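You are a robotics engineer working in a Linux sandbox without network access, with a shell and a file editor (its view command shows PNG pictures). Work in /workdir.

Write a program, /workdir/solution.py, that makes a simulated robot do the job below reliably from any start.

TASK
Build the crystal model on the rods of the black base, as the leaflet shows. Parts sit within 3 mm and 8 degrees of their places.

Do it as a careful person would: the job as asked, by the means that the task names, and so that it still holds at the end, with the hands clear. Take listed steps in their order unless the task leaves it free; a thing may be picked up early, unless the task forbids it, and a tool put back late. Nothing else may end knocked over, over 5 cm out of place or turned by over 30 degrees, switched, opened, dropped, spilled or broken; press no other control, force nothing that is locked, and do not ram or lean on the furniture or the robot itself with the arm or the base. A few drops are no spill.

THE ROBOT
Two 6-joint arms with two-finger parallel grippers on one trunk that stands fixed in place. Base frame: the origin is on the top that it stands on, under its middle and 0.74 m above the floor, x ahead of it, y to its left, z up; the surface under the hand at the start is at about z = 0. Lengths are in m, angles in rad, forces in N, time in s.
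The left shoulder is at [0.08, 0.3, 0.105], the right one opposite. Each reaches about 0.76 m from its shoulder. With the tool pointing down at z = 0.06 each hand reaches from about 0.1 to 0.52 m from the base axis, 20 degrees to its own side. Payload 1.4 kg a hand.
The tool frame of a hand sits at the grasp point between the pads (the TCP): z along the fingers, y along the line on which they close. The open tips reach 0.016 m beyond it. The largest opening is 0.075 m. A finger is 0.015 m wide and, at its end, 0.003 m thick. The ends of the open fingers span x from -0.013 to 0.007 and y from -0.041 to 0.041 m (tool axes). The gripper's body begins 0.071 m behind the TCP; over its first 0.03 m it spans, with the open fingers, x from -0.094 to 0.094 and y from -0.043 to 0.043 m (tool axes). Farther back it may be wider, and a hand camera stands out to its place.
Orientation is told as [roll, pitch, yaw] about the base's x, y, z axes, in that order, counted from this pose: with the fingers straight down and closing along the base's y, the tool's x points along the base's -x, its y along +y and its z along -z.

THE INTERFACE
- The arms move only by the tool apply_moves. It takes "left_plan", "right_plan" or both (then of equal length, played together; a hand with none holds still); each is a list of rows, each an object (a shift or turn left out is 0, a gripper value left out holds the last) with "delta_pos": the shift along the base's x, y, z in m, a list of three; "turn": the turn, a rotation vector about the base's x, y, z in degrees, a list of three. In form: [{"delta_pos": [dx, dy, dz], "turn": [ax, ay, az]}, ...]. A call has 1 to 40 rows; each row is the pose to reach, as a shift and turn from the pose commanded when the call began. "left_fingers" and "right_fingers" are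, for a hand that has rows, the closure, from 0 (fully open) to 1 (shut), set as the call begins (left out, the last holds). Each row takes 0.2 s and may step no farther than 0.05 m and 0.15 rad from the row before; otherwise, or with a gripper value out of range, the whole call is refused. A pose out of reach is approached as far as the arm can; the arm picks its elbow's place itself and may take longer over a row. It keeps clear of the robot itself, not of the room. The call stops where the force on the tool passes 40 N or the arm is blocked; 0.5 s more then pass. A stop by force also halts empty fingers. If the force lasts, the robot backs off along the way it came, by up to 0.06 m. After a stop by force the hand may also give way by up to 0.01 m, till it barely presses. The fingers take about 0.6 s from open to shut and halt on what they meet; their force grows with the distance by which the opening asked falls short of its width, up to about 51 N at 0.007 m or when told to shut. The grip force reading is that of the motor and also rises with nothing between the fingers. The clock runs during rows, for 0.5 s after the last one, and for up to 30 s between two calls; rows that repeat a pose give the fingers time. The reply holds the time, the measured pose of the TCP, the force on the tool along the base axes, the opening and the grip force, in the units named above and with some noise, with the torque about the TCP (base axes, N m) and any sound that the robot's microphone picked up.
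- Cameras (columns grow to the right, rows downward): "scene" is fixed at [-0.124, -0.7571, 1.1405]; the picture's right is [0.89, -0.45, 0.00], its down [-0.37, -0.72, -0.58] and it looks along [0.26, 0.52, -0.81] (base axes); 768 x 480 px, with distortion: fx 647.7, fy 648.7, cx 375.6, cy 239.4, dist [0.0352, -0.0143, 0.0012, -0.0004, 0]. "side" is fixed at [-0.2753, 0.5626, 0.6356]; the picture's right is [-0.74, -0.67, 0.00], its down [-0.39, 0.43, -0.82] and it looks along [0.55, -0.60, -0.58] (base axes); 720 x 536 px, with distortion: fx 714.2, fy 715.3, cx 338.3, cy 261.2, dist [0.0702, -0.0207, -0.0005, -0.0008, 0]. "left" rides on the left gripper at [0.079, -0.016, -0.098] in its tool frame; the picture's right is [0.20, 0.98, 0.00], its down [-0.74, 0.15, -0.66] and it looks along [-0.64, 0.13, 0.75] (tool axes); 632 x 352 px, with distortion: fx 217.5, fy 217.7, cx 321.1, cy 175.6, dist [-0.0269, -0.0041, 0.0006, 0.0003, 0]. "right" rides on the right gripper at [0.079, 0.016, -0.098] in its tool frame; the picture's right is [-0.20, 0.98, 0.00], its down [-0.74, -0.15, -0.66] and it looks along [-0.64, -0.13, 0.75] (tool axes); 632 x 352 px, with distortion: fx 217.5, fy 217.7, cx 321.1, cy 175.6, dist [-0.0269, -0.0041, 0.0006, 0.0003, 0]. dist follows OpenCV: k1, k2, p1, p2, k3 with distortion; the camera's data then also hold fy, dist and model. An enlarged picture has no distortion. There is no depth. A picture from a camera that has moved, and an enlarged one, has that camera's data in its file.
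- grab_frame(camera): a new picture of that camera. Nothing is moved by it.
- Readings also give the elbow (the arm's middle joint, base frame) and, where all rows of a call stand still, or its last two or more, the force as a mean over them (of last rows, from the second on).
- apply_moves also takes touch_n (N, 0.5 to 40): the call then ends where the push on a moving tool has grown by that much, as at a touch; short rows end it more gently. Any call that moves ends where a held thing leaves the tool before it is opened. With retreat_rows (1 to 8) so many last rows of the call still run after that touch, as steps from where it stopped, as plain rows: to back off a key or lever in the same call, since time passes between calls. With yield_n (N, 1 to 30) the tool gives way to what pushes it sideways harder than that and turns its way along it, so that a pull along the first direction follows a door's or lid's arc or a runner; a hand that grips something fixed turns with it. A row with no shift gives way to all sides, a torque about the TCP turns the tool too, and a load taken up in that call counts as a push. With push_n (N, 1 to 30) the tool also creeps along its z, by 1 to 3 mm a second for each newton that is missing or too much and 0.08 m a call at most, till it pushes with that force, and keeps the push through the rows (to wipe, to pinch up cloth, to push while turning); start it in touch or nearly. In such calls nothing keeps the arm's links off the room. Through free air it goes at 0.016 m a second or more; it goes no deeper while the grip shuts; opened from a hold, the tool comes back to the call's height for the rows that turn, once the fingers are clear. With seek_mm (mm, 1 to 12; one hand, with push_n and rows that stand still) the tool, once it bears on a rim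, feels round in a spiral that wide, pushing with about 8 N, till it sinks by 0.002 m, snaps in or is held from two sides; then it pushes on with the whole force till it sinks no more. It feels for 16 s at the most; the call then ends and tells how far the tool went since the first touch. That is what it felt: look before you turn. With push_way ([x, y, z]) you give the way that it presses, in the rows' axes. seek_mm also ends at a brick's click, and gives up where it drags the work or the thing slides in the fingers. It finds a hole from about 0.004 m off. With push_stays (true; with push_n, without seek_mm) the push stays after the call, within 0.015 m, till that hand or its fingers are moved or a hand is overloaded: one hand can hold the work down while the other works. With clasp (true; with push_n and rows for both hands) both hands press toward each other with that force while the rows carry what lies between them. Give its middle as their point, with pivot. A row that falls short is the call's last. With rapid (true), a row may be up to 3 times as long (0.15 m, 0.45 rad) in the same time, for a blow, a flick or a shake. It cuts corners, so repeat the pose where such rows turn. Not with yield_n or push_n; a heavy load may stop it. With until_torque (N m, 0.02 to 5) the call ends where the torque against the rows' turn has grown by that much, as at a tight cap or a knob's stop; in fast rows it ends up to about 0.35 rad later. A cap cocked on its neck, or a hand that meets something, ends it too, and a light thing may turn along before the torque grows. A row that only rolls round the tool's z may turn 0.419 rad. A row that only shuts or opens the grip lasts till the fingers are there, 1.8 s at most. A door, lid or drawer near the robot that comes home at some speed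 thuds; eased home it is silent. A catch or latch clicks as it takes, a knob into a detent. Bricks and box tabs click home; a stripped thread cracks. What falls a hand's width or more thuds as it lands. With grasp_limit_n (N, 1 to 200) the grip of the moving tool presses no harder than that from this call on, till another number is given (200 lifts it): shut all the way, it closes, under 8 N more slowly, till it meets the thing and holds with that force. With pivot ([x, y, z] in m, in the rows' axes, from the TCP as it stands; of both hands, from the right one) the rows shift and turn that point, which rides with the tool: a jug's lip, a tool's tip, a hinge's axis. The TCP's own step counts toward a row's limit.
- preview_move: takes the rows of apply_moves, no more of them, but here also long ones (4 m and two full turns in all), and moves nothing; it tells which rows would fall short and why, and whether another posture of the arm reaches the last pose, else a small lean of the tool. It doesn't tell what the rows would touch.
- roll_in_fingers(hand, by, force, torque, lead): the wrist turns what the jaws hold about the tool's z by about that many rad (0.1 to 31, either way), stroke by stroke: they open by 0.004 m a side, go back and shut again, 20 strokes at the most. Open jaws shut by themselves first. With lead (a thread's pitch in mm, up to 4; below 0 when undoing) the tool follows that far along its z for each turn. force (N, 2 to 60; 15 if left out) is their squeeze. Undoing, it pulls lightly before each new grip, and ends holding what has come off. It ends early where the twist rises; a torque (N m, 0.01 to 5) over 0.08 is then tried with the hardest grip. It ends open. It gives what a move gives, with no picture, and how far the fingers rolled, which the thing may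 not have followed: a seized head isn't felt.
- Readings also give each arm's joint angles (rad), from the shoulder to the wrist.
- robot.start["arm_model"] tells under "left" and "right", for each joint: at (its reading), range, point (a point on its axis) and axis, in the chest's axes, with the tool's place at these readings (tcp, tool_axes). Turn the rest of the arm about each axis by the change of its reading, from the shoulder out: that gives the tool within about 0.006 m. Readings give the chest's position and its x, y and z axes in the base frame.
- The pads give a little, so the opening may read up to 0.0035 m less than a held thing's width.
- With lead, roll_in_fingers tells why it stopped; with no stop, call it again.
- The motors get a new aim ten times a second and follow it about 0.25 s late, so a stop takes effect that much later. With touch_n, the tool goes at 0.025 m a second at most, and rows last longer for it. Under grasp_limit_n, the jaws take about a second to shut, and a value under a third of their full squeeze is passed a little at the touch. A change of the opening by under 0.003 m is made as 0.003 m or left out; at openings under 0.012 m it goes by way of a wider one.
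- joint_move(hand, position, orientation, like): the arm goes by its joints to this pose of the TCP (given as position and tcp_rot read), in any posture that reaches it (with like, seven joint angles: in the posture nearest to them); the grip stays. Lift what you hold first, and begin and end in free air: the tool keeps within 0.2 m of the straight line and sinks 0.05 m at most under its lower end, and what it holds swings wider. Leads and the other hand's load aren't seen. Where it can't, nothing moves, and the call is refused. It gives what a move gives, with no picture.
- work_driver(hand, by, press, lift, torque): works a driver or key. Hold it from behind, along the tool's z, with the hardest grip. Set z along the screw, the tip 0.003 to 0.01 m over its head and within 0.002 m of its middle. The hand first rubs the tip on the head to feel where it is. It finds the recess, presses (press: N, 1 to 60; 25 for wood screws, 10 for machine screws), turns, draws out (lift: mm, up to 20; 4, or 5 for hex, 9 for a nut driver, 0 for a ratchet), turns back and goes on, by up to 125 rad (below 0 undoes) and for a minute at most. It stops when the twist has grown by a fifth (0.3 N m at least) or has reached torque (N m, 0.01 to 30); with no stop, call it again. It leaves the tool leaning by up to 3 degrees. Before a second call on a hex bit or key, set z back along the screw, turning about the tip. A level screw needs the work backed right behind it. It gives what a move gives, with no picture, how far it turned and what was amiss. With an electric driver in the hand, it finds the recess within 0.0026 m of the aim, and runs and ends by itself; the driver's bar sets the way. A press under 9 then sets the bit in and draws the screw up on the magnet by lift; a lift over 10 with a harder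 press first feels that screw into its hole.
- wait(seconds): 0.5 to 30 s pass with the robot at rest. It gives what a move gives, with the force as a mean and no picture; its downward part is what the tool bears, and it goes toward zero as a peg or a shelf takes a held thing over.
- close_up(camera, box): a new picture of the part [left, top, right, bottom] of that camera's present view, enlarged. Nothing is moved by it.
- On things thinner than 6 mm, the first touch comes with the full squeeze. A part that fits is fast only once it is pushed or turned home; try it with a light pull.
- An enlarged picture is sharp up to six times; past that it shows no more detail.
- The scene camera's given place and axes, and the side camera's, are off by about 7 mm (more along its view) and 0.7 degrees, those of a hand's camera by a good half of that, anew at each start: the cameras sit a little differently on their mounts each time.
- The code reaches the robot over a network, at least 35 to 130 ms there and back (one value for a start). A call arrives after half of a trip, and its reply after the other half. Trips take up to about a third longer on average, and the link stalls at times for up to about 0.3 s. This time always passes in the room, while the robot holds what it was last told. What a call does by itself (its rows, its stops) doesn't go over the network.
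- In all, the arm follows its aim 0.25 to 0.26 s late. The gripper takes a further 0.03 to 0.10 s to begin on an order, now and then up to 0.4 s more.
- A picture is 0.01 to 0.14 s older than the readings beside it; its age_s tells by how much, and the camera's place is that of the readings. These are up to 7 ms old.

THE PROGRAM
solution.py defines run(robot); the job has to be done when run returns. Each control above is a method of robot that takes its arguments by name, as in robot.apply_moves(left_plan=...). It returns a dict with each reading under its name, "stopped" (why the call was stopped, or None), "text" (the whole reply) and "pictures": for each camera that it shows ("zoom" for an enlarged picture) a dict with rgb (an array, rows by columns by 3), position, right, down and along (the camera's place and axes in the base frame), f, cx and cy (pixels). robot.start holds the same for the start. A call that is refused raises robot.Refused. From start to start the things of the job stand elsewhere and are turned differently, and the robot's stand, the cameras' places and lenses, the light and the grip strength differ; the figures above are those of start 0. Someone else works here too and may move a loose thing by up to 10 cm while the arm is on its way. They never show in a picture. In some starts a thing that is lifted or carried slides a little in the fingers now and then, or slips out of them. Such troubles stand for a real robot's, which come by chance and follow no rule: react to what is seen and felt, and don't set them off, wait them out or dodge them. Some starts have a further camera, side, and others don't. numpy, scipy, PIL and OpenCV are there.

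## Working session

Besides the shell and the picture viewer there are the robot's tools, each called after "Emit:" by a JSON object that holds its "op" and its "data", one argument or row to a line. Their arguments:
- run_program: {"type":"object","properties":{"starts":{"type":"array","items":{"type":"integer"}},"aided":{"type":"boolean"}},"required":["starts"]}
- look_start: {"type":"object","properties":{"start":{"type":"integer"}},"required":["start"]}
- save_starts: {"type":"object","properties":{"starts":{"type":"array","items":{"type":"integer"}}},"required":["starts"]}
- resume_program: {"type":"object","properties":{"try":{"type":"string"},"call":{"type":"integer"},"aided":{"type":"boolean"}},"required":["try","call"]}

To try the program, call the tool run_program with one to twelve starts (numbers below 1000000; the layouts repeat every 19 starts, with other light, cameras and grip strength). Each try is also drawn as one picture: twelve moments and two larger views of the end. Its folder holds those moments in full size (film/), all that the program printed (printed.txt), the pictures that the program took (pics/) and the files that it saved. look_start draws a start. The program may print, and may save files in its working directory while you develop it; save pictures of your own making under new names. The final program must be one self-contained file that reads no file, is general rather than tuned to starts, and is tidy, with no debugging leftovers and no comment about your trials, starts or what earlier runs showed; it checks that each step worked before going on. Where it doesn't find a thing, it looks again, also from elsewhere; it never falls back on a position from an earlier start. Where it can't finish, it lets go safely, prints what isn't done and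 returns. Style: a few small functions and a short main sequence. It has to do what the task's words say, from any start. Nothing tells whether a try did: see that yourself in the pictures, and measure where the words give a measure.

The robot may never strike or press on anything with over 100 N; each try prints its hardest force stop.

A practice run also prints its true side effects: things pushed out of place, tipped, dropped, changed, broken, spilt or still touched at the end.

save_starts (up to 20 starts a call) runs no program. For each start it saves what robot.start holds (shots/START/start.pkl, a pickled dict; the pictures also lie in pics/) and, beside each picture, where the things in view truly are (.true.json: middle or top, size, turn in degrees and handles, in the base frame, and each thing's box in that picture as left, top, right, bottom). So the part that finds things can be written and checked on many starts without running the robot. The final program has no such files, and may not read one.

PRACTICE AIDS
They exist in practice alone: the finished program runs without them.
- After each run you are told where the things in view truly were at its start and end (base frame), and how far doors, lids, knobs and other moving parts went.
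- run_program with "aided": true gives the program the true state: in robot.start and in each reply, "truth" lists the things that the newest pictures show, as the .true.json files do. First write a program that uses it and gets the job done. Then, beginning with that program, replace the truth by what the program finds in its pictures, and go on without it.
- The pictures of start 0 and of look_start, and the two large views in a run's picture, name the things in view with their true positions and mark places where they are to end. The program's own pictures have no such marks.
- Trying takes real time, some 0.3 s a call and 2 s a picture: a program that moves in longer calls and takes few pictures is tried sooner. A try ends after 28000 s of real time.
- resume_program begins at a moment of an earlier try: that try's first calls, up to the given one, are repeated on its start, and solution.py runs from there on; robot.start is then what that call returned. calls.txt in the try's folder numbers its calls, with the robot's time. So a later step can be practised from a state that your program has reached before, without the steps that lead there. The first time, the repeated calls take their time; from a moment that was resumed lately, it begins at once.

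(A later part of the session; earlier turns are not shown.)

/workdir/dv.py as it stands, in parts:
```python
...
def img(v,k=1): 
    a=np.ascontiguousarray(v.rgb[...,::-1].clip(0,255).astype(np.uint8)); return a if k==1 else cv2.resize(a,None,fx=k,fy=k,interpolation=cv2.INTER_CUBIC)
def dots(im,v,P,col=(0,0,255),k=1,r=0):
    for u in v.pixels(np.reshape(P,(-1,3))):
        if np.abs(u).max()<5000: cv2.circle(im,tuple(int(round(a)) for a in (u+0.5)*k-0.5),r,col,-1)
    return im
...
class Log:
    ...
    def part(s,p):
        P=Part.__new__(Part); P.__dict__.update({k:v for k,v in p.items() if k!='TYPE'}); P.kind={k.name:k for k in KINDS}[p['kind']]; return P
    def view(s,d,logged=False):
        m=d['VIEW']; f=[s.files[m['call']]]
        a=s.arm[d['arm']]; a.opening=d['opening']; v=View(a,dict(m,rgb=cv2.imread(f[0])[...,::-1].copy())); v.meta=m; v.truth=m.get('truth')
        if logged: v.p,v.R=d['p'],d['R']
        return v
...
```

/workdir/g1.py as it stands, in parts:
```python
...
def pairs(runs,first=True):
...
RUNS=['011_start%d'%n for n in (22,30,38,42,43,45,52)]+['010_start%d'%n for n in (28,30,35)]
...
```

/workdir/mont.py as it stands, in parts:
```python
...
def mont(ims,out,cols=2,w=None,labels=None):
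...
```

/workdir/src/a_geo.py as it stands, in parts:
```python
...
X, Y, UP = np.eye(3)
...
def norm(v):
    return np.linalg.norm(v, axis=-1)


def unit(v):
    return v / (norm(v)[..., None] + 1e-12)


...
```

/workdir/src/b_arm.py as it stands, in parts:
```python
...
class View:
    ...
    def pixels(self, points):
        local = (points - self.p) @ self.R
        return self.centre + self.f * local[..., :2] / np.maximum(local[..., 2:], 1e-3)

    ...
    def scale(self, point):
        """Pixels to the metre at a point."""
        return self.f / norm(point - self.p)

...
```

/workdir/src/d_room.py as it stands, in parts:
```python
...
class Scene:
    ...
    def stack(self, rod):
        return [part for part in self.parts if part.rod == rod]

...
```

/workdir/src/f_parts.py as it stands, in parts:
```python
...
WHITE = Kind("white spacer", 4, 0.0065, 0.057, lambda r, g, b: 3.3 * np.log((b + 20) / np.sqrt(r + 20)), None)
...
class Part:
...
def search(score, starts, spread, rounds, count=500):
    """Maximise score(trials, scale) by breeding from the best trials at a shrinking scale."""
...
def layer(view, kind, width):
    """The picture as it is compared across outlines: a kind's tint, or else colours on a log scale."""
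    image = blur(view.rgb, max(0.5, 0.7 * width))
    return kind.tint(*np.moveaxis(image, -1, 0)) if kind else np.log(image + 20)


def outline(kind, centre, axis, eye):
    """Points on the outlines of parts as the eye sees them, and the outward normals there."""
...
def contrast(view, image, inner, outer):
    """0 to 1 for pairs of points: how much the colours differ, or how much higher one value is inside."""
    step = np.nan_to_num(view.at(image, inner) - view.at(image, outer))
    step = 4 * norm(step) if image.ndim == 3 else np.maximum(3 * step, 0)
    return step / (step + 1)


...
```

```bash
cd /workdir && cat src/j_main.py src/z_dev.py x4.py dv.py g1.py t9.py t10.py ed.py; ls runs; ls shots
```

```text
# ---------------------------------------------------------------- the job

def get_ready(scene):
    """Calibrate, and map the leaflet, the boards and the parts."""
    views = calibrate_on_base(scene)
    say('base', scene.base, *[(np.degrees(a.offsets).round(1), (a.mount_error*1000).round(1)) for a in scene.arms])
    scene.leaflet = find_leaflet(views, scene.base)
    event('cal', scene=scene, views=views)
    views += survey(scene, TABLE)
    scene.boards = find_boards(scene, views)
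    event('survey', scene=scene, views=views)
    take_stock(scene, views)
    if any(scene.missing(kind) for kind in KINDS):
        take_stock(scene, survey(scene, TABLE))
    event('stock', scene=scene)
    return True


def restock(scene, kind):
    """Look for parts that have gone astray, and all over the table if none of this kind is at hand."""
    if scene.lost:
        near = norm(TABLE[:, None, :2] - np.array(scene.lost)[:, :2]).min(1) < 0.13
        scene.lost = []
        take_stock(scene, survey(scene, TABLE[near]))
    if not scene.loose(kind):
        take_stock(scene, survey(scene, TABLE))
    if not scene.loose(kind):
        raise Trouble(f"no {kind.name} was found")


def fetch(scene, kind, tables):
    """Take the part of a kind that is handiest for the rod; gives the arm that holds it."""
    restock(scene, kind)
    maps = {part: scene.relief(skip_part=part) for part in scene.loose(kind)}
    for choose in best_grasp, partial(best_relay, scene):
        (_, arm, *grasp), part = min(((choose(part, maps[part], tables), part) for part in maps), key=lambda o: o[0][0])
        if arm:
            pick(scene, arm, part, *grasp)
            return arm
    raise Trouble(f"no {kind.name} can be taken")


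def put_aside(scene, arm, tables):
    """Set the held part down where it can be taken again well."""
    hold = [np.array([value]) for value in (*arm.pose, 0.0)]
    _, _, place = best_place(scene, arm, carried(arm), hold, scene.relief(), tables)
    if not place:
        raise Trouble(f"there is no place for the {arm.held.kind.name}")
    set_down(scene, arm, *place)


def advance(scene, kind, rod, level):
    """Thread a part, or else set it down for a better grasp; tells whether this level of the rod is filled."""
    if len(scene.stack(rod)) < level:
        tables = {arm: lean_costs(scene, arm, kind, rod) for arm in scene.arms}
        arm = next((arm for arm in scene.arms if arm.held), None) or fetch(scene, kind, tables)
        approach = best_approach(scene, arm, rod)
        if approach and arm.held.failures < 2:
            arm.held.failures += 1
            confirm(scene, arm, thread(scene, arm, rod, *approach))
        else:
            put_aside(scene, arm, tables)
    return len(scene.stack(rod)) == level


def withdraw(scene):
    """Set down what is still held and take both hands away."""
    for arm in scene.arms:
        if arm.held:
            put_aside(scene, arm, {})
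    for arm in scene.arms:
        scene.park(arm)
    return True


def recover(scene):
    """After trouble: see what the hands still hold, lift them clear, and check the base if a part would not go on."""
    for arm in scene.arms:
        arm.play([arm.command] * 3)
        if arm.held and arm.opening < EMPTY:
            scene.lost.append(carried(arm).centre)
            arm.held = None
        scene.rise(arm)
    for arm in scene.arms:
        if arm.held and arm.held.failures:
            relocate_base(scene, scene.other(arm))


def persist(robot, scene, step, tries):
    """Repeat a step until it tells of success, recovering from trouble in between."""
    for _ in range(tries):
        try:
            if step():
                return True
        except (Trouble, robot.Refused) as trouble:
            print("Trying again:", trouble)
            say('TROUBLE', trouble)
            with suppress(Trouble, robot.Refused):
                recover(scene)
    return False


def run(robot):
    scene = Scene(robot)
    ready = persist(robot, scene, partial(get_ready, scene), 4)
    corners = sorted(range(1, 5), key=lambda rod: -scene.tip(rod)[0])
    todo = [(ORANGE, 0, 1), (PURPLE, 0, 2)]
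    todo += [(kind, rod, level) for level, kind in enumerate([GREEN, WHITE, GREEN], 1) for rod in corners]
    while ready and todo and persist(robot, scene, partial(advance, scene, *todo[0]), 12):
        todo.pop(0)
    persist(robot, scene, partial(withdraw, scene), 3)
    print("Not done: " + ", ".join(f"{kind.name} on rod {rod}" for kind, rod, _ in todo) if todo else "The model is built.")


# ================================================================ development only
import pickle as _pk, time as _time, traceback as _tb
np.set_printoptions(precision=4, suppress=True, linewidth=220)
class Proxy:
    def __init__(s, robot): s.r = robot; s.start = robot.start; s.Refused = robot.Refused; s.n = 0; s.truth = robot.start.get('truth'); s.t = 0; s.last = robot.start; s.calls = []
    def __getattr__(s, name):
        def call(**k):
            s.n += 1
            r = getattr(s.r, name)(**k)
            if r.get('truth') and r.get('pictures'): s.truth = r['truth']
            if 'time_s' in r: s.t = r['time_s']
            if 'left_position' in r: s.last = r
            if r.get('stopped'): say('STOPPED', r['stopped'])
            if 'sound' in r.get('text', '').lower() or 'heard' in r.get('text', '').lower(): say('SOUND', [l for l in r['text'].split('\n') if 'sound' in l.lower() or 'heard' in l.lower()])
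            for p in r.get('pictures', {}).values(): p['call'] = s.n; p['truth'] = r.get('truth')
            s.calls.append((s.n, name, k, {a: (b if a != 'pictures' else {c: {x: y for x, y in p.items() if x != 'rgb'} for c, p in b.items()}) for a, b in r.items()}))
            return r
        return call
PX = None; EVENTS = []; _T0 = _time.time()
def say(*a):
    with open('out.txt', 'a') as f: print(f'[{PX.n} {PX.t:.0f}s cpu{_time.process_time():.0f} real{_time.time()-_T0:.0f}]', *a, file=f)
_vi = View.__init__
def _view_init(s, arm, picture):
    _vi(s, arm, picture); s.meta = {k: v for k, v in picture.items() if k != 'rgb'}
View.__init__ = _view_init
def _flat(o):
    if isinstance(o, View): return dict(VIEW=o.meta, arm=o.arm.name, opening=o.opening, p=o.p.copy(), R=o.R.copy())
    if isinstance(o, Arm): return dict(ARM=o.name, q=o.q, offsets=o.offsets, mount=o.mount_error, opening=o.opening)
    if isinstance(o, (list, tuple)): return [_flat(a) for a in o]
    if isinstance(o, dict): return {k: _flat(a) for k, a in o.items()}
    if isinstance(o, np.ndarray): return o.copy()
    if type(o).__name__ in ('Part', 'Scene'): return {'TYPE': type(o).__name__, **_flat(vars(o))}
    if type(o).__name__ == 'Kind': return o.name
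    return o
def event(tag, **k): EVENTS.append(dict(tag=tag, call=PX.n, t=PX.t, **_flat(k)))
def dump(): _pk.dump(dict(events=EVENTS, calls=PX.calls, start={k: v for k, v in PX.start.items() if k != 'pictures'}), open('log.pkl', 'wb'))
def wrap(main):
    def run(robot):
        global PX
        PX = Proxy(robot)
        try: main(PX)
        except Exception: say(_tb.format_exc()); print(_tb.format_exc()[-600:])
        finally: say('end'); dump()
    return run
run = wrap(run)
import pickle,time,sys,glob,os
for f in sorted(glob.glob('/workdir/src/[a-y]_*.py')): exec(compile(open(f).read(),f,'exec'))
from mont import mont
np.set_printoptions(precision=4,suppress=True,linewidth=200)
class Fake: pass
def say(*a): pass
def event(*a,**k): pass
def img(v,k=1): 
    a=np.ascontiguousarray(v.rgb[...,::-1].clip(0,255).astype(np.uint8)); return a if k==1 else cv2.resize(a,None,fx=k,fy=k,interpolation=cv2.INTER_CUBIC)
def dots(im,v,P,col=(0,0,255),k=1,r=0):
    for u in v.pixels(np.reshape(P,(-1,3))):
        if np.abs(u).max()<5000: cv2.circle(im,tuple(int(round(a)) for a in (u+0.5)*k-0.5),r,col,-1)
    return im
import json
class Log:
    def __init__(s,run):
        s.dir=run if os.path.isdir(run) else glob.glob(f'/workdir/runs/{run}*')[0]
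        d=pickle.load(open(s.dir+'/log.pkl','rb')); s.events=d['events']; s.calls=d['calls']; s.start=d['start']
        s.n=int(s.dir.split('start')[1].strip('/')); rb=Fake(); rb.start=s.start; s.scene=Scene(rb); s.arm={a.name:a for a in s.scene.arms}
        s.files=dict(zip([c[0] for c in s.calls if c[3].get('pictures')],[f for f in sorted(glob.glob(s.dir+'/pics/*.png'),key=lambda f:int(os.path.basename(f).split('_')[0])) if not os.path.basename(f).startswith('000')]))
        s.truth0={}
        for f in glob.glob(f'/workdir/shots/{s.n%19}/pics/*.true.json'):
            for t in json.load(open(f))['things']: s.truth0[(t['name'],tuple(t['centre']))]=t
        s.truth0=list(s.truth0.values())
        for e in s.events:
            if 'scene' in e: s.use(e); break
    def use(s,e):
        c=e['scene']; s.scene.base=c['base']; s.scene.leaflet=c['leaflet']; s.scene.boards=c['boards']
        for a in c['arms']:
            A=s.arm[a['ARM']]; A.offsets=a['offsets']; A.mount_error=a['mount']; A.read=a['q']-a['offsets']; A.opening=a['opening']
        s.scene.parts=[s.part(p) for p in c['parts']]
    def part(s,p):
        P=Part.__new__(Part); P.__dict__.update({k:v for k,v in p.items() if k!='TYPE'}); P.kind={k.name:k for k in KINDS}[p['kind']]; return P
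    def view(s,d,logged=False):
        m=d['VIEW']; f=[s.files[m['call']]]
        a=s.arm[d['arm']]; a.opening=d['opening']; v=View(a,dict(m,rgb=cv2.imread(f[0])[...,::-1].copy())); v.meta=m; v.truth=m.get('truth')
        if logged: v.p,v.R=d['p'],d['R']
        return v
    def ev(s,tag): return [e for e in s.events if e['tag']==tag]
PICOFF=0
# collect first-of-series gauge pairs with the true gap
from dv import *
import copy
def pairs(runs,first=True):
    for run in runs:
        L=Log(run); G=L.ev('gauge'); prev=-99; i=0
        cal=L.ev('cal')[-1]; L.use(cal)
        while i+1<len(G):
            a,b=G[i],G[i+1]
            if b['call']!=a['call']+1 or a['eye']==b['eye']: i+=1; continue
            i+=2
            new=not any(c[1]=='close_up' for c in L.calls[a['call']-1-6:a['call']-1][-5:] if False) and a['call']-prev>8
            prev=a['call']
            if first and not new: continue
            P=L.part(a['part']); T=(a['view']['VIEW']['truth'] or [])+(b['view']['VIEW']['truth'] or [])
            base=[t for t in T if t['name']=='model base']; pt=[t for t in T if t['name']==P.kind.name and norm(np.array(t['centre'])-P.centre)<0.04]
            if not base or not pt: continue
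            B=np.array([*base[0]['centre'][:2],0,0,0,np.radians(base[0]['yaw'])]); tips=on_base(B,ROD_TIPS); tip=tips[norm(tips-a['tip']).argmin()]
            arm=copy.copy(L.arm[a['arm']['ARM']]); arm.read=a['arm']['q']-arm.offsets; arm.opening=a['arm']['opening']
            vs={e['eye']==arm.name:L.view(e['view'],True) for e in (a,b)}; es={e['eye']==arm.name:e for e in (a,b)}
            yield dict(run=run,call=a['call'],part=P,tip=a['tip'],arm=arm,own=vs[True],watch=vs[False],gap=np.array(pt[0]['centre'])-tip,tilt=pt[0]['tilt'],yaw=pt[0]['yaw'],ev=es,L=L)
RUNS=['011_start%d'%n for n in (22,30,38,42,43,45,52)]+['010_start%d'%n for n in (28,30,35)]
if __name__=='__main__':
    out=[]
    for g in pairs(RUNS):
        L=g.pop('L'); rows=[];gaps=[]
        for own,v in (True,g['own']),(False,g['watch']):
            e=g['ev'][own]; c=e['seen']['centre']; sight=unit(c-v.p); side=unit(np.cross(sight,UP)); rows+=[10*side,np.cross(side,sight)]; gaps+=[r@(c-e['rod']) for r in rows[-2:]]
        est=np.linalg.lstsq(np.array(rows),np.array(gaps),rcond=None)[0]
        print(g['run'],g['call'],g['part'].kind.name[:5],'tilt',g['tilt'],'prior err',((g['part'].centre-g['tip']-g['gap'])*1000).round(1),'gauge err',((est-g['gap'])*1000).round(1),np.round([g['ev'][k]['scores'][:2] for k in (True,False)],2).ravel())
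        out.append(g)
    pickle.dump(None,open('/tmp/x','wb'))
from dv import *
import dv
dv.say=print
def true_scene(n):
    L=Log('009_start19'); S=L.scene
    for a in S.arms: a.offsets=np.zeros(6); a.read=parked(a)
    T={}
    for f in glob.glob(f'/workdir/shots/{n}/pics/*.true.json'):
        for t in json.load(open(f))['things']: T[(t['name'],tuple(t['centre']))]=t
    T=list(T.values()); b=[t for t in T if t['name']=='model base'][0]
    S.base=np.array([*b['centre'][:2],0,0,0,np.radians((b['yaw']+45)%90-45)]); S.parts=[]; S.boards=[]
    K={k.name:k for k in KINDS}
    for t in T:
        if t['name'] in K:
            tl=np.radians(t['tilt']); y=RNG.uniform(0,6.28) if K[t['name']].ball else np.radians(t['yaw']+90)
            a=np.array([np.sin(tl)*np.cos(y),np.sin(tl)*np.sin(y),np.cos(tl)]); S.parts.append(Part(K[t['name']],np.array(t['centre']),a*(1 if a[2]>=0 else -1)))
    W=[p for p in S.parts if p.kind is WHITE]
    for side in (1,-1):
        w=sorted([p.centre for p in W if (p.centre[1]-S.base[1])*side>0],key=lambda c:c[1]*side); d=unit((w[1]-w[0])*side); yaw=np.arctan2(d[1],d[0])-np.pi/2
        c=w[0]+side*d*(0.09 if side>0 else 0.03)-0.035*np.array([np.cos(yaw),np.sin(yaw),0]); S.boards.append(np.array([*c[:2],yaw]))
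    xs=[p.centre[0] for p in S.parts if abs(p.centre[1]-S.base[1])<0.22]
    S.leaflet=np.array([max(S.base[0]+0.095,max(xs)+0.025),S.base[1],0])
    return S
if __name__=='__main__':
  for n in map(int,sys.argv[1:]):
    S=true_scene(n); out=[]; t0=time.time()
    far=sorted(range(1,5),key=lambda r:-S.tip(r)[0])
    for kind,rods in (ORANGE,[0]),(PURPLE,[0]),(GREEN,far),(WHITE,far),(GREEN,far):
        for rod in rods:
            for att in range(4):
                tabs={a:lean_costs(S,a,kind,rod) for a in S.arms}
                opts=[(best_grasp(p,S.relief(skip_part=p),tabs),p) for p in S.parts if p.kind is kind and p.rod is None]
                (c,arm,p,R),P=min(opts,key=lambda o:o[0][0])
                if arm: out.append(f'{kind.name[0]}{arm.name[0].upper()}{c:.1f}/{np.degrees(lean_for(P.axis@R)):.0f}'); break
                t1=time.time(); c,arm,*g=best_relay(S,P,S.relief(skip_part=P),tabs)
                if not arm: out.append(f'[{kind.name[0]} STUCK {P.centre[:2].round(2)}]'); break
                _,_,h=best_place(S,arm,P,[np.array([v]) for v in (*g,0.0)],S.relief(skip_part=P),tabs)
                t=np.degrees(np.arccos(P.axis[2])); P.centre=h[0]+h[1]@g[1].T@(P.centre-g[0]); P.axis=h[1]@g[1].T@P.axis; P.axis*=np.sign(P.axis[2]+1e-9)
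                out.append(f'[relay {c:.1f} t{t:.0f}>{np.degrees(np.arccos(min(1,P.axis[2]))):.0f} {P.centre.round(3)} {time.time()-t1:.0f}s]')
            P.centre=np.r_[S.tip(rod)[:2],S.seat(rod)+kind.half]; P.axis=UP; P.rod=rod
    print(n,' '.join(out).replace('np.int64',''),f'{time.time()-t0:.0f}s')
from dv import *
L=Log(sys.argv[1]); a,b=int(sys.argv[2]),int(sys.argv[3]); ims=[]
for e in L.ev('gauge'):
    if a<=e['call']<=b:
        v=L.view(e['view'],True); im=img(v); s=L.part(e['seen']); p=L.part(e['part'])
        dots(im,v,outline(p.kind,p.centre[None],p.axis[None],v.p)[0],(255,128,0),r=1)
        dots(im,v,outline(s.kind,s.centre[None],s.axis[None],v.p)[0],r=1); dots(im,v,e['rod'],(0,255,255),r=2)
        cv2.putText(im,'%d %s %.2f %.2f'%(e['call'],e['eye'],*e['scores'][:2]),(5,25),0,0.8,(0,255,255),2); ims.append(im)
mont(ims[:int(sys.argv[4]) if len(sys.argv)>4 else 9],'v/a.png',3,520)
def sub(f,a,b,n=1):
    s=open('/workdir/src/'+f).read(); assert s.count(a)>=1,(f,a); open('/workdir/src/'+f,'w').write(s.replace(a,b) if n==0 else s.replace(a,b,n))
def cut(f,a,b,new):
    s=open('/workdir/src/'+f).read(); i=s.index(a); j=s.index(b,i) if b else len(s); open('/workdir/src/'+f,'w').write(s[:i]+new+s[j:])
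002_start6
003_start6
004_start24
004_start32
005_start32
005_start40
006_start32
007_start24
008_start19
008_start20
008_start21
008_start22
008_start23
008_start26
009_start19
009_start20
009_start21
009_start23
009_start26
009_start27
009_start29
009_start31
009_start33
009_start36
010_start22
010_start28
010_start30
010_start35
011_start22
011_start30
011_start38
011_start39
011_start42
011_start43
011_start45
011_start52
0
1
10
11
12
13
14
15
16
17
18
2
3
4
5
6
7
8
9
```

View /workdir/start0/pics/000_scene.png

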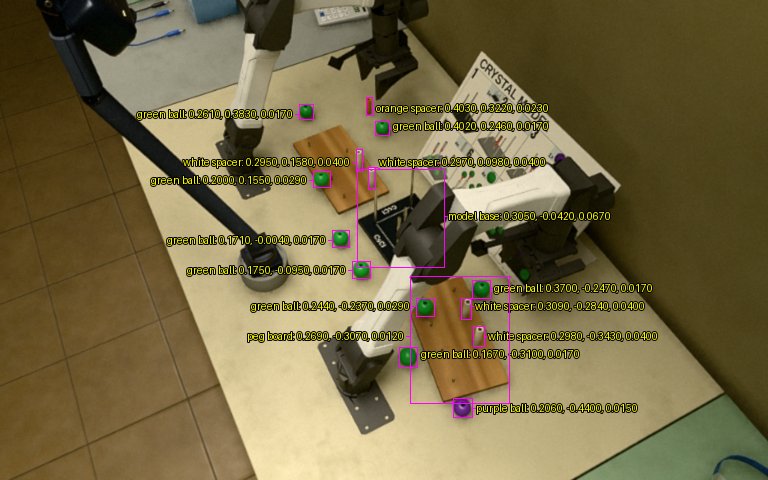

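```bash
cd /workdir && cp -r src old/src_011 && time python3 g1.py 2>&1 | grep -E "white|orang"
```

```text
011_start22 142 orang tilt 0 prior err [ 2.1 -0.5 -2. ] gauge err [ -0.5   0.6 -15.4] [0.72 0.52 0.66 0.33]
011_start22 414 white tilt 0 prior err [-11.1   1.7   0.9] gauge err [ 25.  -11.9  18.4] [0.54 0.3  0.69 0.43]
011_start22 547 white tilt 1 prior err [ 1.   0.2 -0.5] gauge err [-4.9  0.7 -5.8] [0.51 0.33 0.54 0.25]
011_start22 574 white tilt 17 prior err [-1.1  0.2 38.2] gauge err [  5.4 -12.7  48.3] [0.61 0.39 0.67 0.34]
011_start30 201 orang tilt 3 prior err [-18.9  -8.4  44.9] gauge err [-12.4 -11.5  21.3] [0.27 0.46 0.5  0.34]
011_start30 220 orang tilt 1 prior err [29.4 -5.6 47.4] gauge err [17.7  8.5 39.7] [0.58 0.43 0.57 0.39]
011_start38 140 orang tilt 1 prior err [-0.8  0.8  1.4] gauge err [ 0.3 -0.3  0.1] [0.81 0.47 0.63 0.35]
011_start38 418 white tilt 0 prior err [ -0.7 -60.8   0.3] gauge err [ 21.8 -18.5  -1.8] [0.22 0.27 0.59 0.29]
011_start38 434 white tilt 1 prior err [-1.1  1.5 -0.1] gauge err [-23.2  -4.   12.7] [0.71 0.53 0.72 0.28]
011_start38 513 white tilt 1 prior err [ 0.8  2.  -4.9] gauge err [-1.2  2.2 -8.8] [0.61 0.34 0.68 0.37]
011_start38 644 white tilt 2 prior err [-0.8 -1.9 -3.8] gauge err [-10.5   9.6 -16.8] [0.79 0.3  0.77 0.4 ]
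011_start38 753 white tilt 1 prior err [ 0.1  1.1 -1.6] gauge err [ 26.  -15.7 -10.5] [0.77 0.36 0.72 0.27]
011_start38 776 white tilt 20 prior err [  9.6 -21.   -4.8] gauge err [ 15.7 -16.8 -27. ] [0.68 0.32 0.74 0.22]
011_start38 882 white tilt 4 prior err [-1.7  0.   0.5] gauge err [-3.6  0.6 -0.6] [0.78 0.28 0.69 0.28]
011_start38 903 white tilt 2 prior err [ 3.8  6.5 36.6] gauge err [ 2.3 21.9 44.1] [0.53 0.53 0.62 0.31]
011_start42 146 orang tilt 1 prior err [ 1.7  0.7 -0.3] gauge err [-0.1  1.2  1.6] [0.78 0.53 0.68 0.34]
011_start42 400 white tilt 0 prior err [ 0.3 -2.3  0.4] gauge err [-19.5 -17.4   5.3] [0.61 0.3  0.82 0.36]
011_start42 554 white tilt 1 prior err [-0.5 -2.6 -1. ] gauge err [ -9.5   3.9 -17.9] [0.59 0.31 0.83 0.34]
011_start42 613 white tilt 0 prior err [-0.7  1.1  2.1] gauge err [-8.5  5.2 -5.3] [0.58 0.52 0.58 0.33]
011_start42 724 white tilt 1 prior err [1.2 2.3 1.8] gauge err [14.1 -5.6 -5.6] [0.58 0.5  0.61 0.29]
011_start42 936 white tilt 4 prior err [ 3.4 -2.8 -1.4] gauge err [-0.3  0.7 -1.2] [0.63 0.41 0.84 0.35]
011_start43 147 orang tilt 1 prior err [ 2.1 -0.8  0.3] gauge err [-0.1  0.4  1.2] [0.79 0.56 0.65 0.41]
011_start43 389 white tilt 0 prior err [-0.4  0.6  1. ] gauge err [ 10.7 -13.6 -13.7] [0.59 0.42 0.68 0.27]
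011_start43 526 white tilt 0 prior err [ 6.3 -1.1  1.8] gauge err [-11.1 -21.3   7.9] [0.57 0.32 0.77 0.39]
011_start43 653 white tilt 1 prior err [27.3 16.   1.8] gauge err [10.7  8.9 14.8] [0.4  0.29 0.47 0.41]
011_start45 145 orang tilt 0 prior err [ 2.6  0.6 -0.4] gauge err [ -0.1  -1.5 -13.7] [0.76 0.48 0.67 0.38]
011_start45 583 white tilt 1 prior err [ 1.5 -3.5  1.6] gauge err [  9.9   8.3 -10.2] [0.59 0.37 0.76 0.28]
011_start45 607 white tilt 6 prior err [ 7.   0.  23.7] gauge err [11.2  5.4 22.5] [0.56 0.41 0.67 0.31]
011_start52 146 orang tilt 0 prior err [ 4.2 -0.6  0.4] gauge err [-0.1 -0.1  1.1] [0.77 0.54 0.64 0.32]
011_start52 519 white tilt 1 prior err [-0.6 -0.2  0.7] gauge err [ 22.8 -13.7 -23.9] [0.66 0.3  0.71 0.38]
011_start52 624 white tilt 1 prior err [-0.2 -0.5  0.2] gauge err [ 24.6 -14.2 -14.6] [0.69 0.31 0.67 0.23]
011_start52 659 white tilt 39 prior err [-1.  -2.9 27.2] gauge err [-0.8  0.8 25.5] [0.16 0.4  0.67 0.34]
011_start52 676 white tilt 31 prior err [14.2 -1.9 28.4] gauge err [14.7  0.7 31.6] [0.69 0.27 0.63 0.3 ]
011_start52 806 white tilt 1 prior err [1.6 1.  3. ] gauge err [-9.3  2.7  5.2] [0.48 0.33 0.65 0.33]
011_start52 952 white tilt 1 prior err [0.6 1.6 3. ] gauge err [-7.2  2.9  1.5] [0.48 0.44 0.67 0.28]
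010_start28 146 orang tilt 0 prior err [1.1 0.9 0.4] gauge err [0.8 1.  0.9] [0.82 0.48 0.68 0.35]
010_start30 150 orang tilt 1 prior err [ 0.3 -0.4 -0.2] gauge err [0.3 0.6 0.7] [0.77 0.49 0.63 0.42]
010_start35 140 orang tilt 1 prior err [ 0.8 -0.   1. ] gauge err [0.4 0.8 0.8] [0.83 0.51 0.74 0.29]
real	0m3.362s
user	0m3.137s
sys	0m0.302s
```

```bash
cd /workdir && cat > g2.py <<'EOF'
from g1 import *
G=[g for g in pairs(RUNS) if not g['part'].kind.ball and norm(g['part'].centre-g['tip']-g['gap'])<0.008]
for g in G: g.pop('L')
if __name__=='__main__':
    ims=[]; a=int(sys.argv[1])
    for g in [g for g in G if g['part'].kind is WHITE][a:a+6]:
        for v in g['own'],g['watch']:
            im=img(v); cv2.putText(im,'%s %d'%(g['run'][-2:],g['call']),(5,25),0,0.8,(0,255,255),2); ims.append(im)
    mont(ims,'v/a.png',3,620); print(len(G))
EOF
python3 g2.py 0
```

```text
27
```

View /workdir/v/a.png

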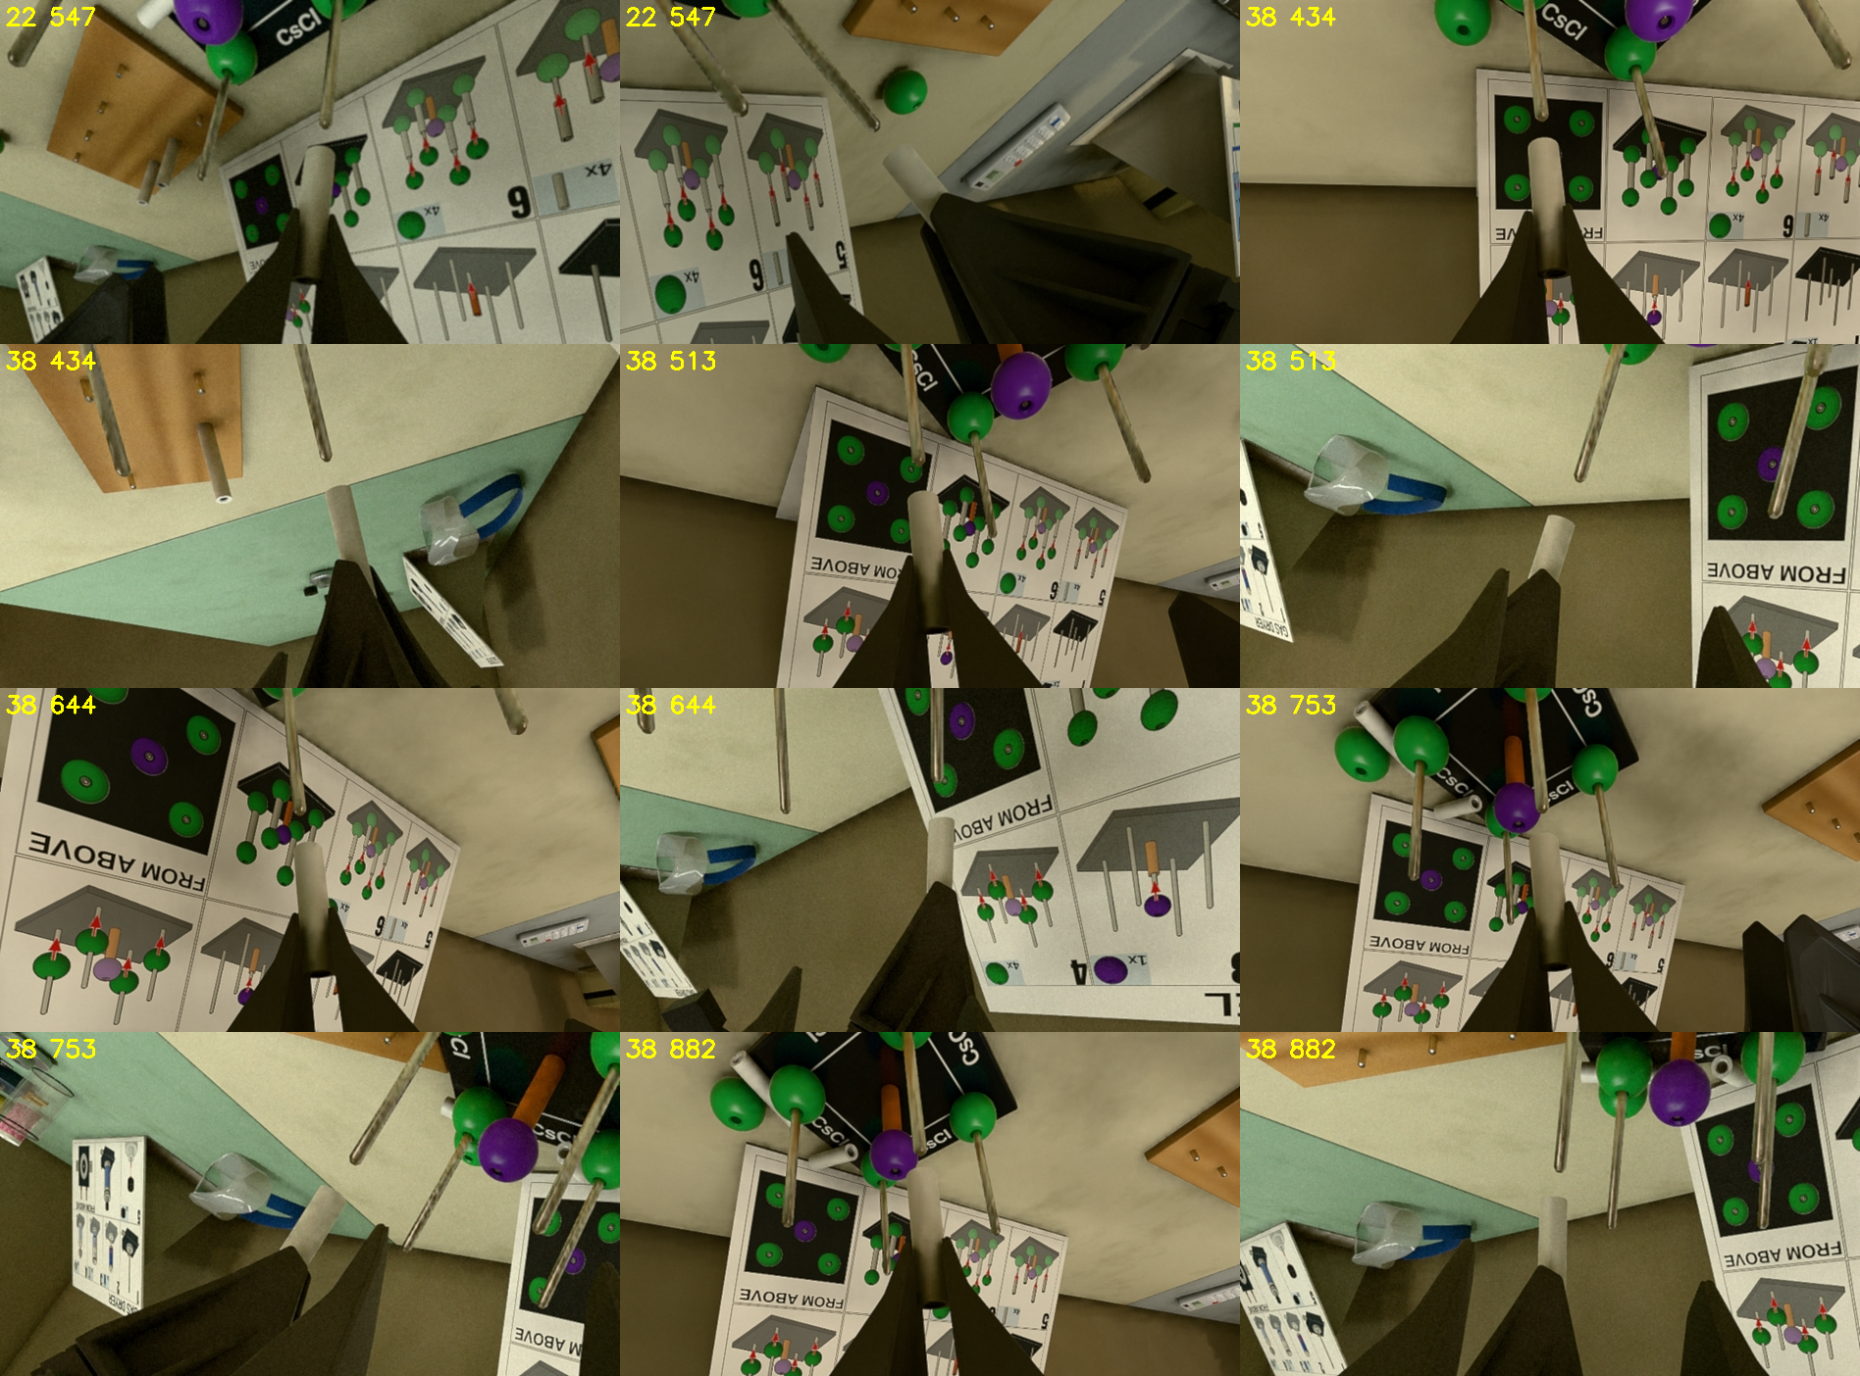

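```bash
cd /workdir && cat > g3.py <<'EOF'
from g2 import *
def fit_end(view, part, swing):
    """Where the free lower end of a held tube shows, and how clearly."""
    kind, mouth = part.kind, part.centre - part.kind.half * part.axis
    sight = unit(mouth - view.p)
    side = unit(np.cross(part.axis, sight))
    depth = np.cross(part.axis, side) * np.sign(part.axis @ sight)
    angle = np.linspace(-0.3, 0.3 - np.pi, 9)[:, None]
    rises = np.linspace(0.002, kind.half + kind.grip - 0.019, 12)[:, None]
    def score(trials, scale):
        width = max(0.0015 * scale, 0.0003, 0.8 / view.scale(mouth))
        colours = layer(view, None, width * view.scale(mouth))
        ends = (mouth + trials[:, :1] * side + trials[:, 1:2] * part.axis)[:, None]
        axes = unit(part.axis + trials[:, 2:] * side)[:, None]
        def line(aside): return ends + rises * axes + aside * side
        def arc(inset): return ends + kind.radius * (np.cos(angle) * side + np.sin(angle) * depth) + inset * axes
        found = [contrast(view, colours, line(s * (kind.radius - width)), line(s * (kind.radius + width))).mean(-1) for s in (-1, 1)]
        found.append(contrast(view, colours, arc(width), arc(-width)).mean(-1))
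        inside = np.stack([line(s * (kind.radius - width - 0.0003)) for s in (-1, -0.5, 0, 0.5, 1)], 1)
        rough = contrast(view, colours, inside[:, :, 3:], inside[:, :, :-3]).mean((1, 2))
        return np.prod(found, 0) ** (1 / 3) - WR * rough - norm(trials * PW)
    (aside, up, tilt), value = search(score, np.zeros((1, 3)), [0.004, 0.004, swing], 11)
    axis = unit(part.axis + tilt * side)
    return Part(kind, mouth + aside * side + up * part.axis + kind.half * axis, axis), value
WR=float(os.environ.get('WR',1)); PW=np.array([20,12,0.5])
if __name__=='__main__':
    ims=[]; E=[]
    for g in G:
        rows=[];gaps=[];sc=[];planes=[]; P=g['part']
        for own,v in (True,g['own']),(False,g['watch']):
            e=g['ev'][own]; s,val=fit_end(v,P,0.03 if own else 0.1); c=s.centre-s.kind.half*s.axis; sc+=[val]
            sight=unit(c-v.p); side=unit(np.cross(sight,UP)); rows+=[10*side,np.cross(side,sight)]; gaps+=[r@(c-e['rod']) for r in rows[-2:]]; planes.append(np.cross(s.axis,sight))
            im=img(v); dots(im,v,outline(s.kind,s.centre[None],s.axis[None],v.p)[0],r=1); dots(im,v,e['rod'],(0,255,255),r=2); u=v.pixels(c).astype(int); im=np.pad(im,((100,100),(100,100),(0,0)))[u[1]:u[1]+200,u[0]:u[0]+200].copy()
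            cv2.putText(im,'%s %d %.2f'%(g['run'][-2:],g['call'],val),(5,15),0,0.5,(0,255,255),1); ims.append(im)
        est=np.linalg.lstsq(np.array(rows),np.array(gaps),rcond=None)[0]; ax=unit(np.cross(*planes)); ax*=np.sign(ax[2])
        err=(est+P.kind.half*ax-g['gap'])*1000; E.append(err)
        print(g['run'],g['call'],P.kind.name[:5],'tilt',g['tilt'],'est',np.degrees(np.arccos(ax[2])).round(1),'prior',((P.centre-g['tip']-g['gap'])*1000).round(1),'err',err.round(1),np.round(sc,2))
    print(np.sqrt((np.array(E)**2).mean(0))); mont(ims,'v/a.png',9,200)
EOF
time python3 g3.py
```

```text
011_start22 142 orang tilt 0 est 0.5 prior [ 2.1 -0.5 -2. ] err [0.  0.3 1.1] [0.49 0.46]
011_start22 547 white tilt 1 est 1.0 prior [ 1.   0.2 -0.5] err [ 0.5 -0.3 -1.1] [0.41 0.17]
011_start38 140 orang tilt 1 est 1.4 prior [-0.8  0.8  1.4] err [ 0.4 -0.6  0.6] [0.54 0.55]
011_start38 434 white tilt 1 est 0.5 prior [-1.1  1.5 -0.1] err [-0.5  1.  -0.1] [0.71 0.15]
011_start38 513 white tilt 1 est 0.5 prior [ 0.8  2.  -4.9] err [-0.4  1.5 -1.1] [0.43 0.35]
011_start38 644 white tilt 2 est 1.1 prior [-0.8 -1.9 -3.8] err [-0.8 -0.2 -0.8] [0.26 0.35]
011_start38 753 white tilt 1 est 0.1 prior [ 0.1  1.1 -1.6] err [ 0.  -0.1 -1. ] [0.24 0.32]
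011_start38 882 white tilt 4 est 4.0 prior [-1.7  0.   0.5] err [-0.5  0.3 -0.6] [0.25 0.27]
011_start42 146 orang tilt 1 est 1.4 prior [ 1.7  0.7 -0.3] err [0.2 0.8 1.5] [0.59 0.46]
011_start42 400 white tilt 0 est 1.1 prior [ 0.3 -2.3  0.4] err [-0.1 -0.  -0.8] [0.24 0.43]
011_start42 554 white tilt 1 est 1.5 prior [-0.5 -2.6 -1. ] err [-0.   0.7 -1. ] [0.24 0.49]
011_start42 613 white tilt 0 est 0.2 prior [-0.7  1.1  2.1] err [-0.4  0.1 -0.3] [0.69 0.4 ]
011_start42 724 white tilt 1 est 0.9 prior [1.2 2.3 1.8] err [0.5 0.4 0.2] [0.62 0.41]
011_start42 936 white tilt 4 est 2.7 prior [ 3.4 -2.8 -1.4] err [-0.4  0.7 -1.2] [0.37 0.47]
011_start43 147 orang tilt 1 est 0.9 prior [ 2.1 -0.8  0.3] err [-0.   0.2  1.1] [0.56 0.52]
011_start43 389 white tilt 0 est 1.1 prior [-0.4  0.6  1. ] err [-0.2 -0.   1.1] [0.49 0.34]
011_start43 526 white tilt 0 est 0.6 prior [ 6.3 -1.1  1.8] err [ 6.8 -2.7  4. ] [0.31 0.5 ]
011_start45 145 orang tilt 0 est 0.6 prior [ 2.6  0.6 -0.4] err [ 0.1 -0.9  1.4] [0.52 0.55]
011_start45 583 white tilt 1 est 0.7 prior [ 1.5 -3.5  1.6] err [-0.1 -0.6  1. ] [0.37 0.21]
011_start52 146 orang tilt 0 est 0.8 prior [ 4.2 -0.6  0.4] err [ 0.1 -0.6  1.3] [0.53 0.33]
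011_start52 519 white tilt 1 est 1.1 prior [-0.6 -0.2  0.7] err [-1.  -0.4 -0.6] [0.06 0.36]
011_start52 624 white tilt 1 est 1.1 prior [-0.2 -0.5  0.2] err [-1.1 -0.8  0.2] [0.12 0.19]
011_start52 806 white tilt 1 est 2.1 prior [1.6 1.  3. ] err [-0.6 -0.4 -0.6] [0.43 0.29]
011_start52 952 white tilt 1 est 0.7 prior [0.6 1.6 3. ] err [-0.6  0.1  0.1] [0.48 0.43]
010_start28 146 orang tilt 0 est 0.3 prior [1.1 0.9 0.4] err [0.8 0.7 1.4] [0.55 0.57]
010_start30 150 orang tilt 1 est 0.3 prior [ 0.3 -0.4 -0.2] err [-0.3  0.7  0.7] [0.54 0.54]
010_start35 140 orang tilt 1 est 0.5 prior [ 0.8 -0.   1. ] err [0.1 0.6 0.8] [0.62 0.51]
[1.3862 0.7873 1.189 ]
real	0m7.179s
user	0m7.113s
sys	0m0.220s
```

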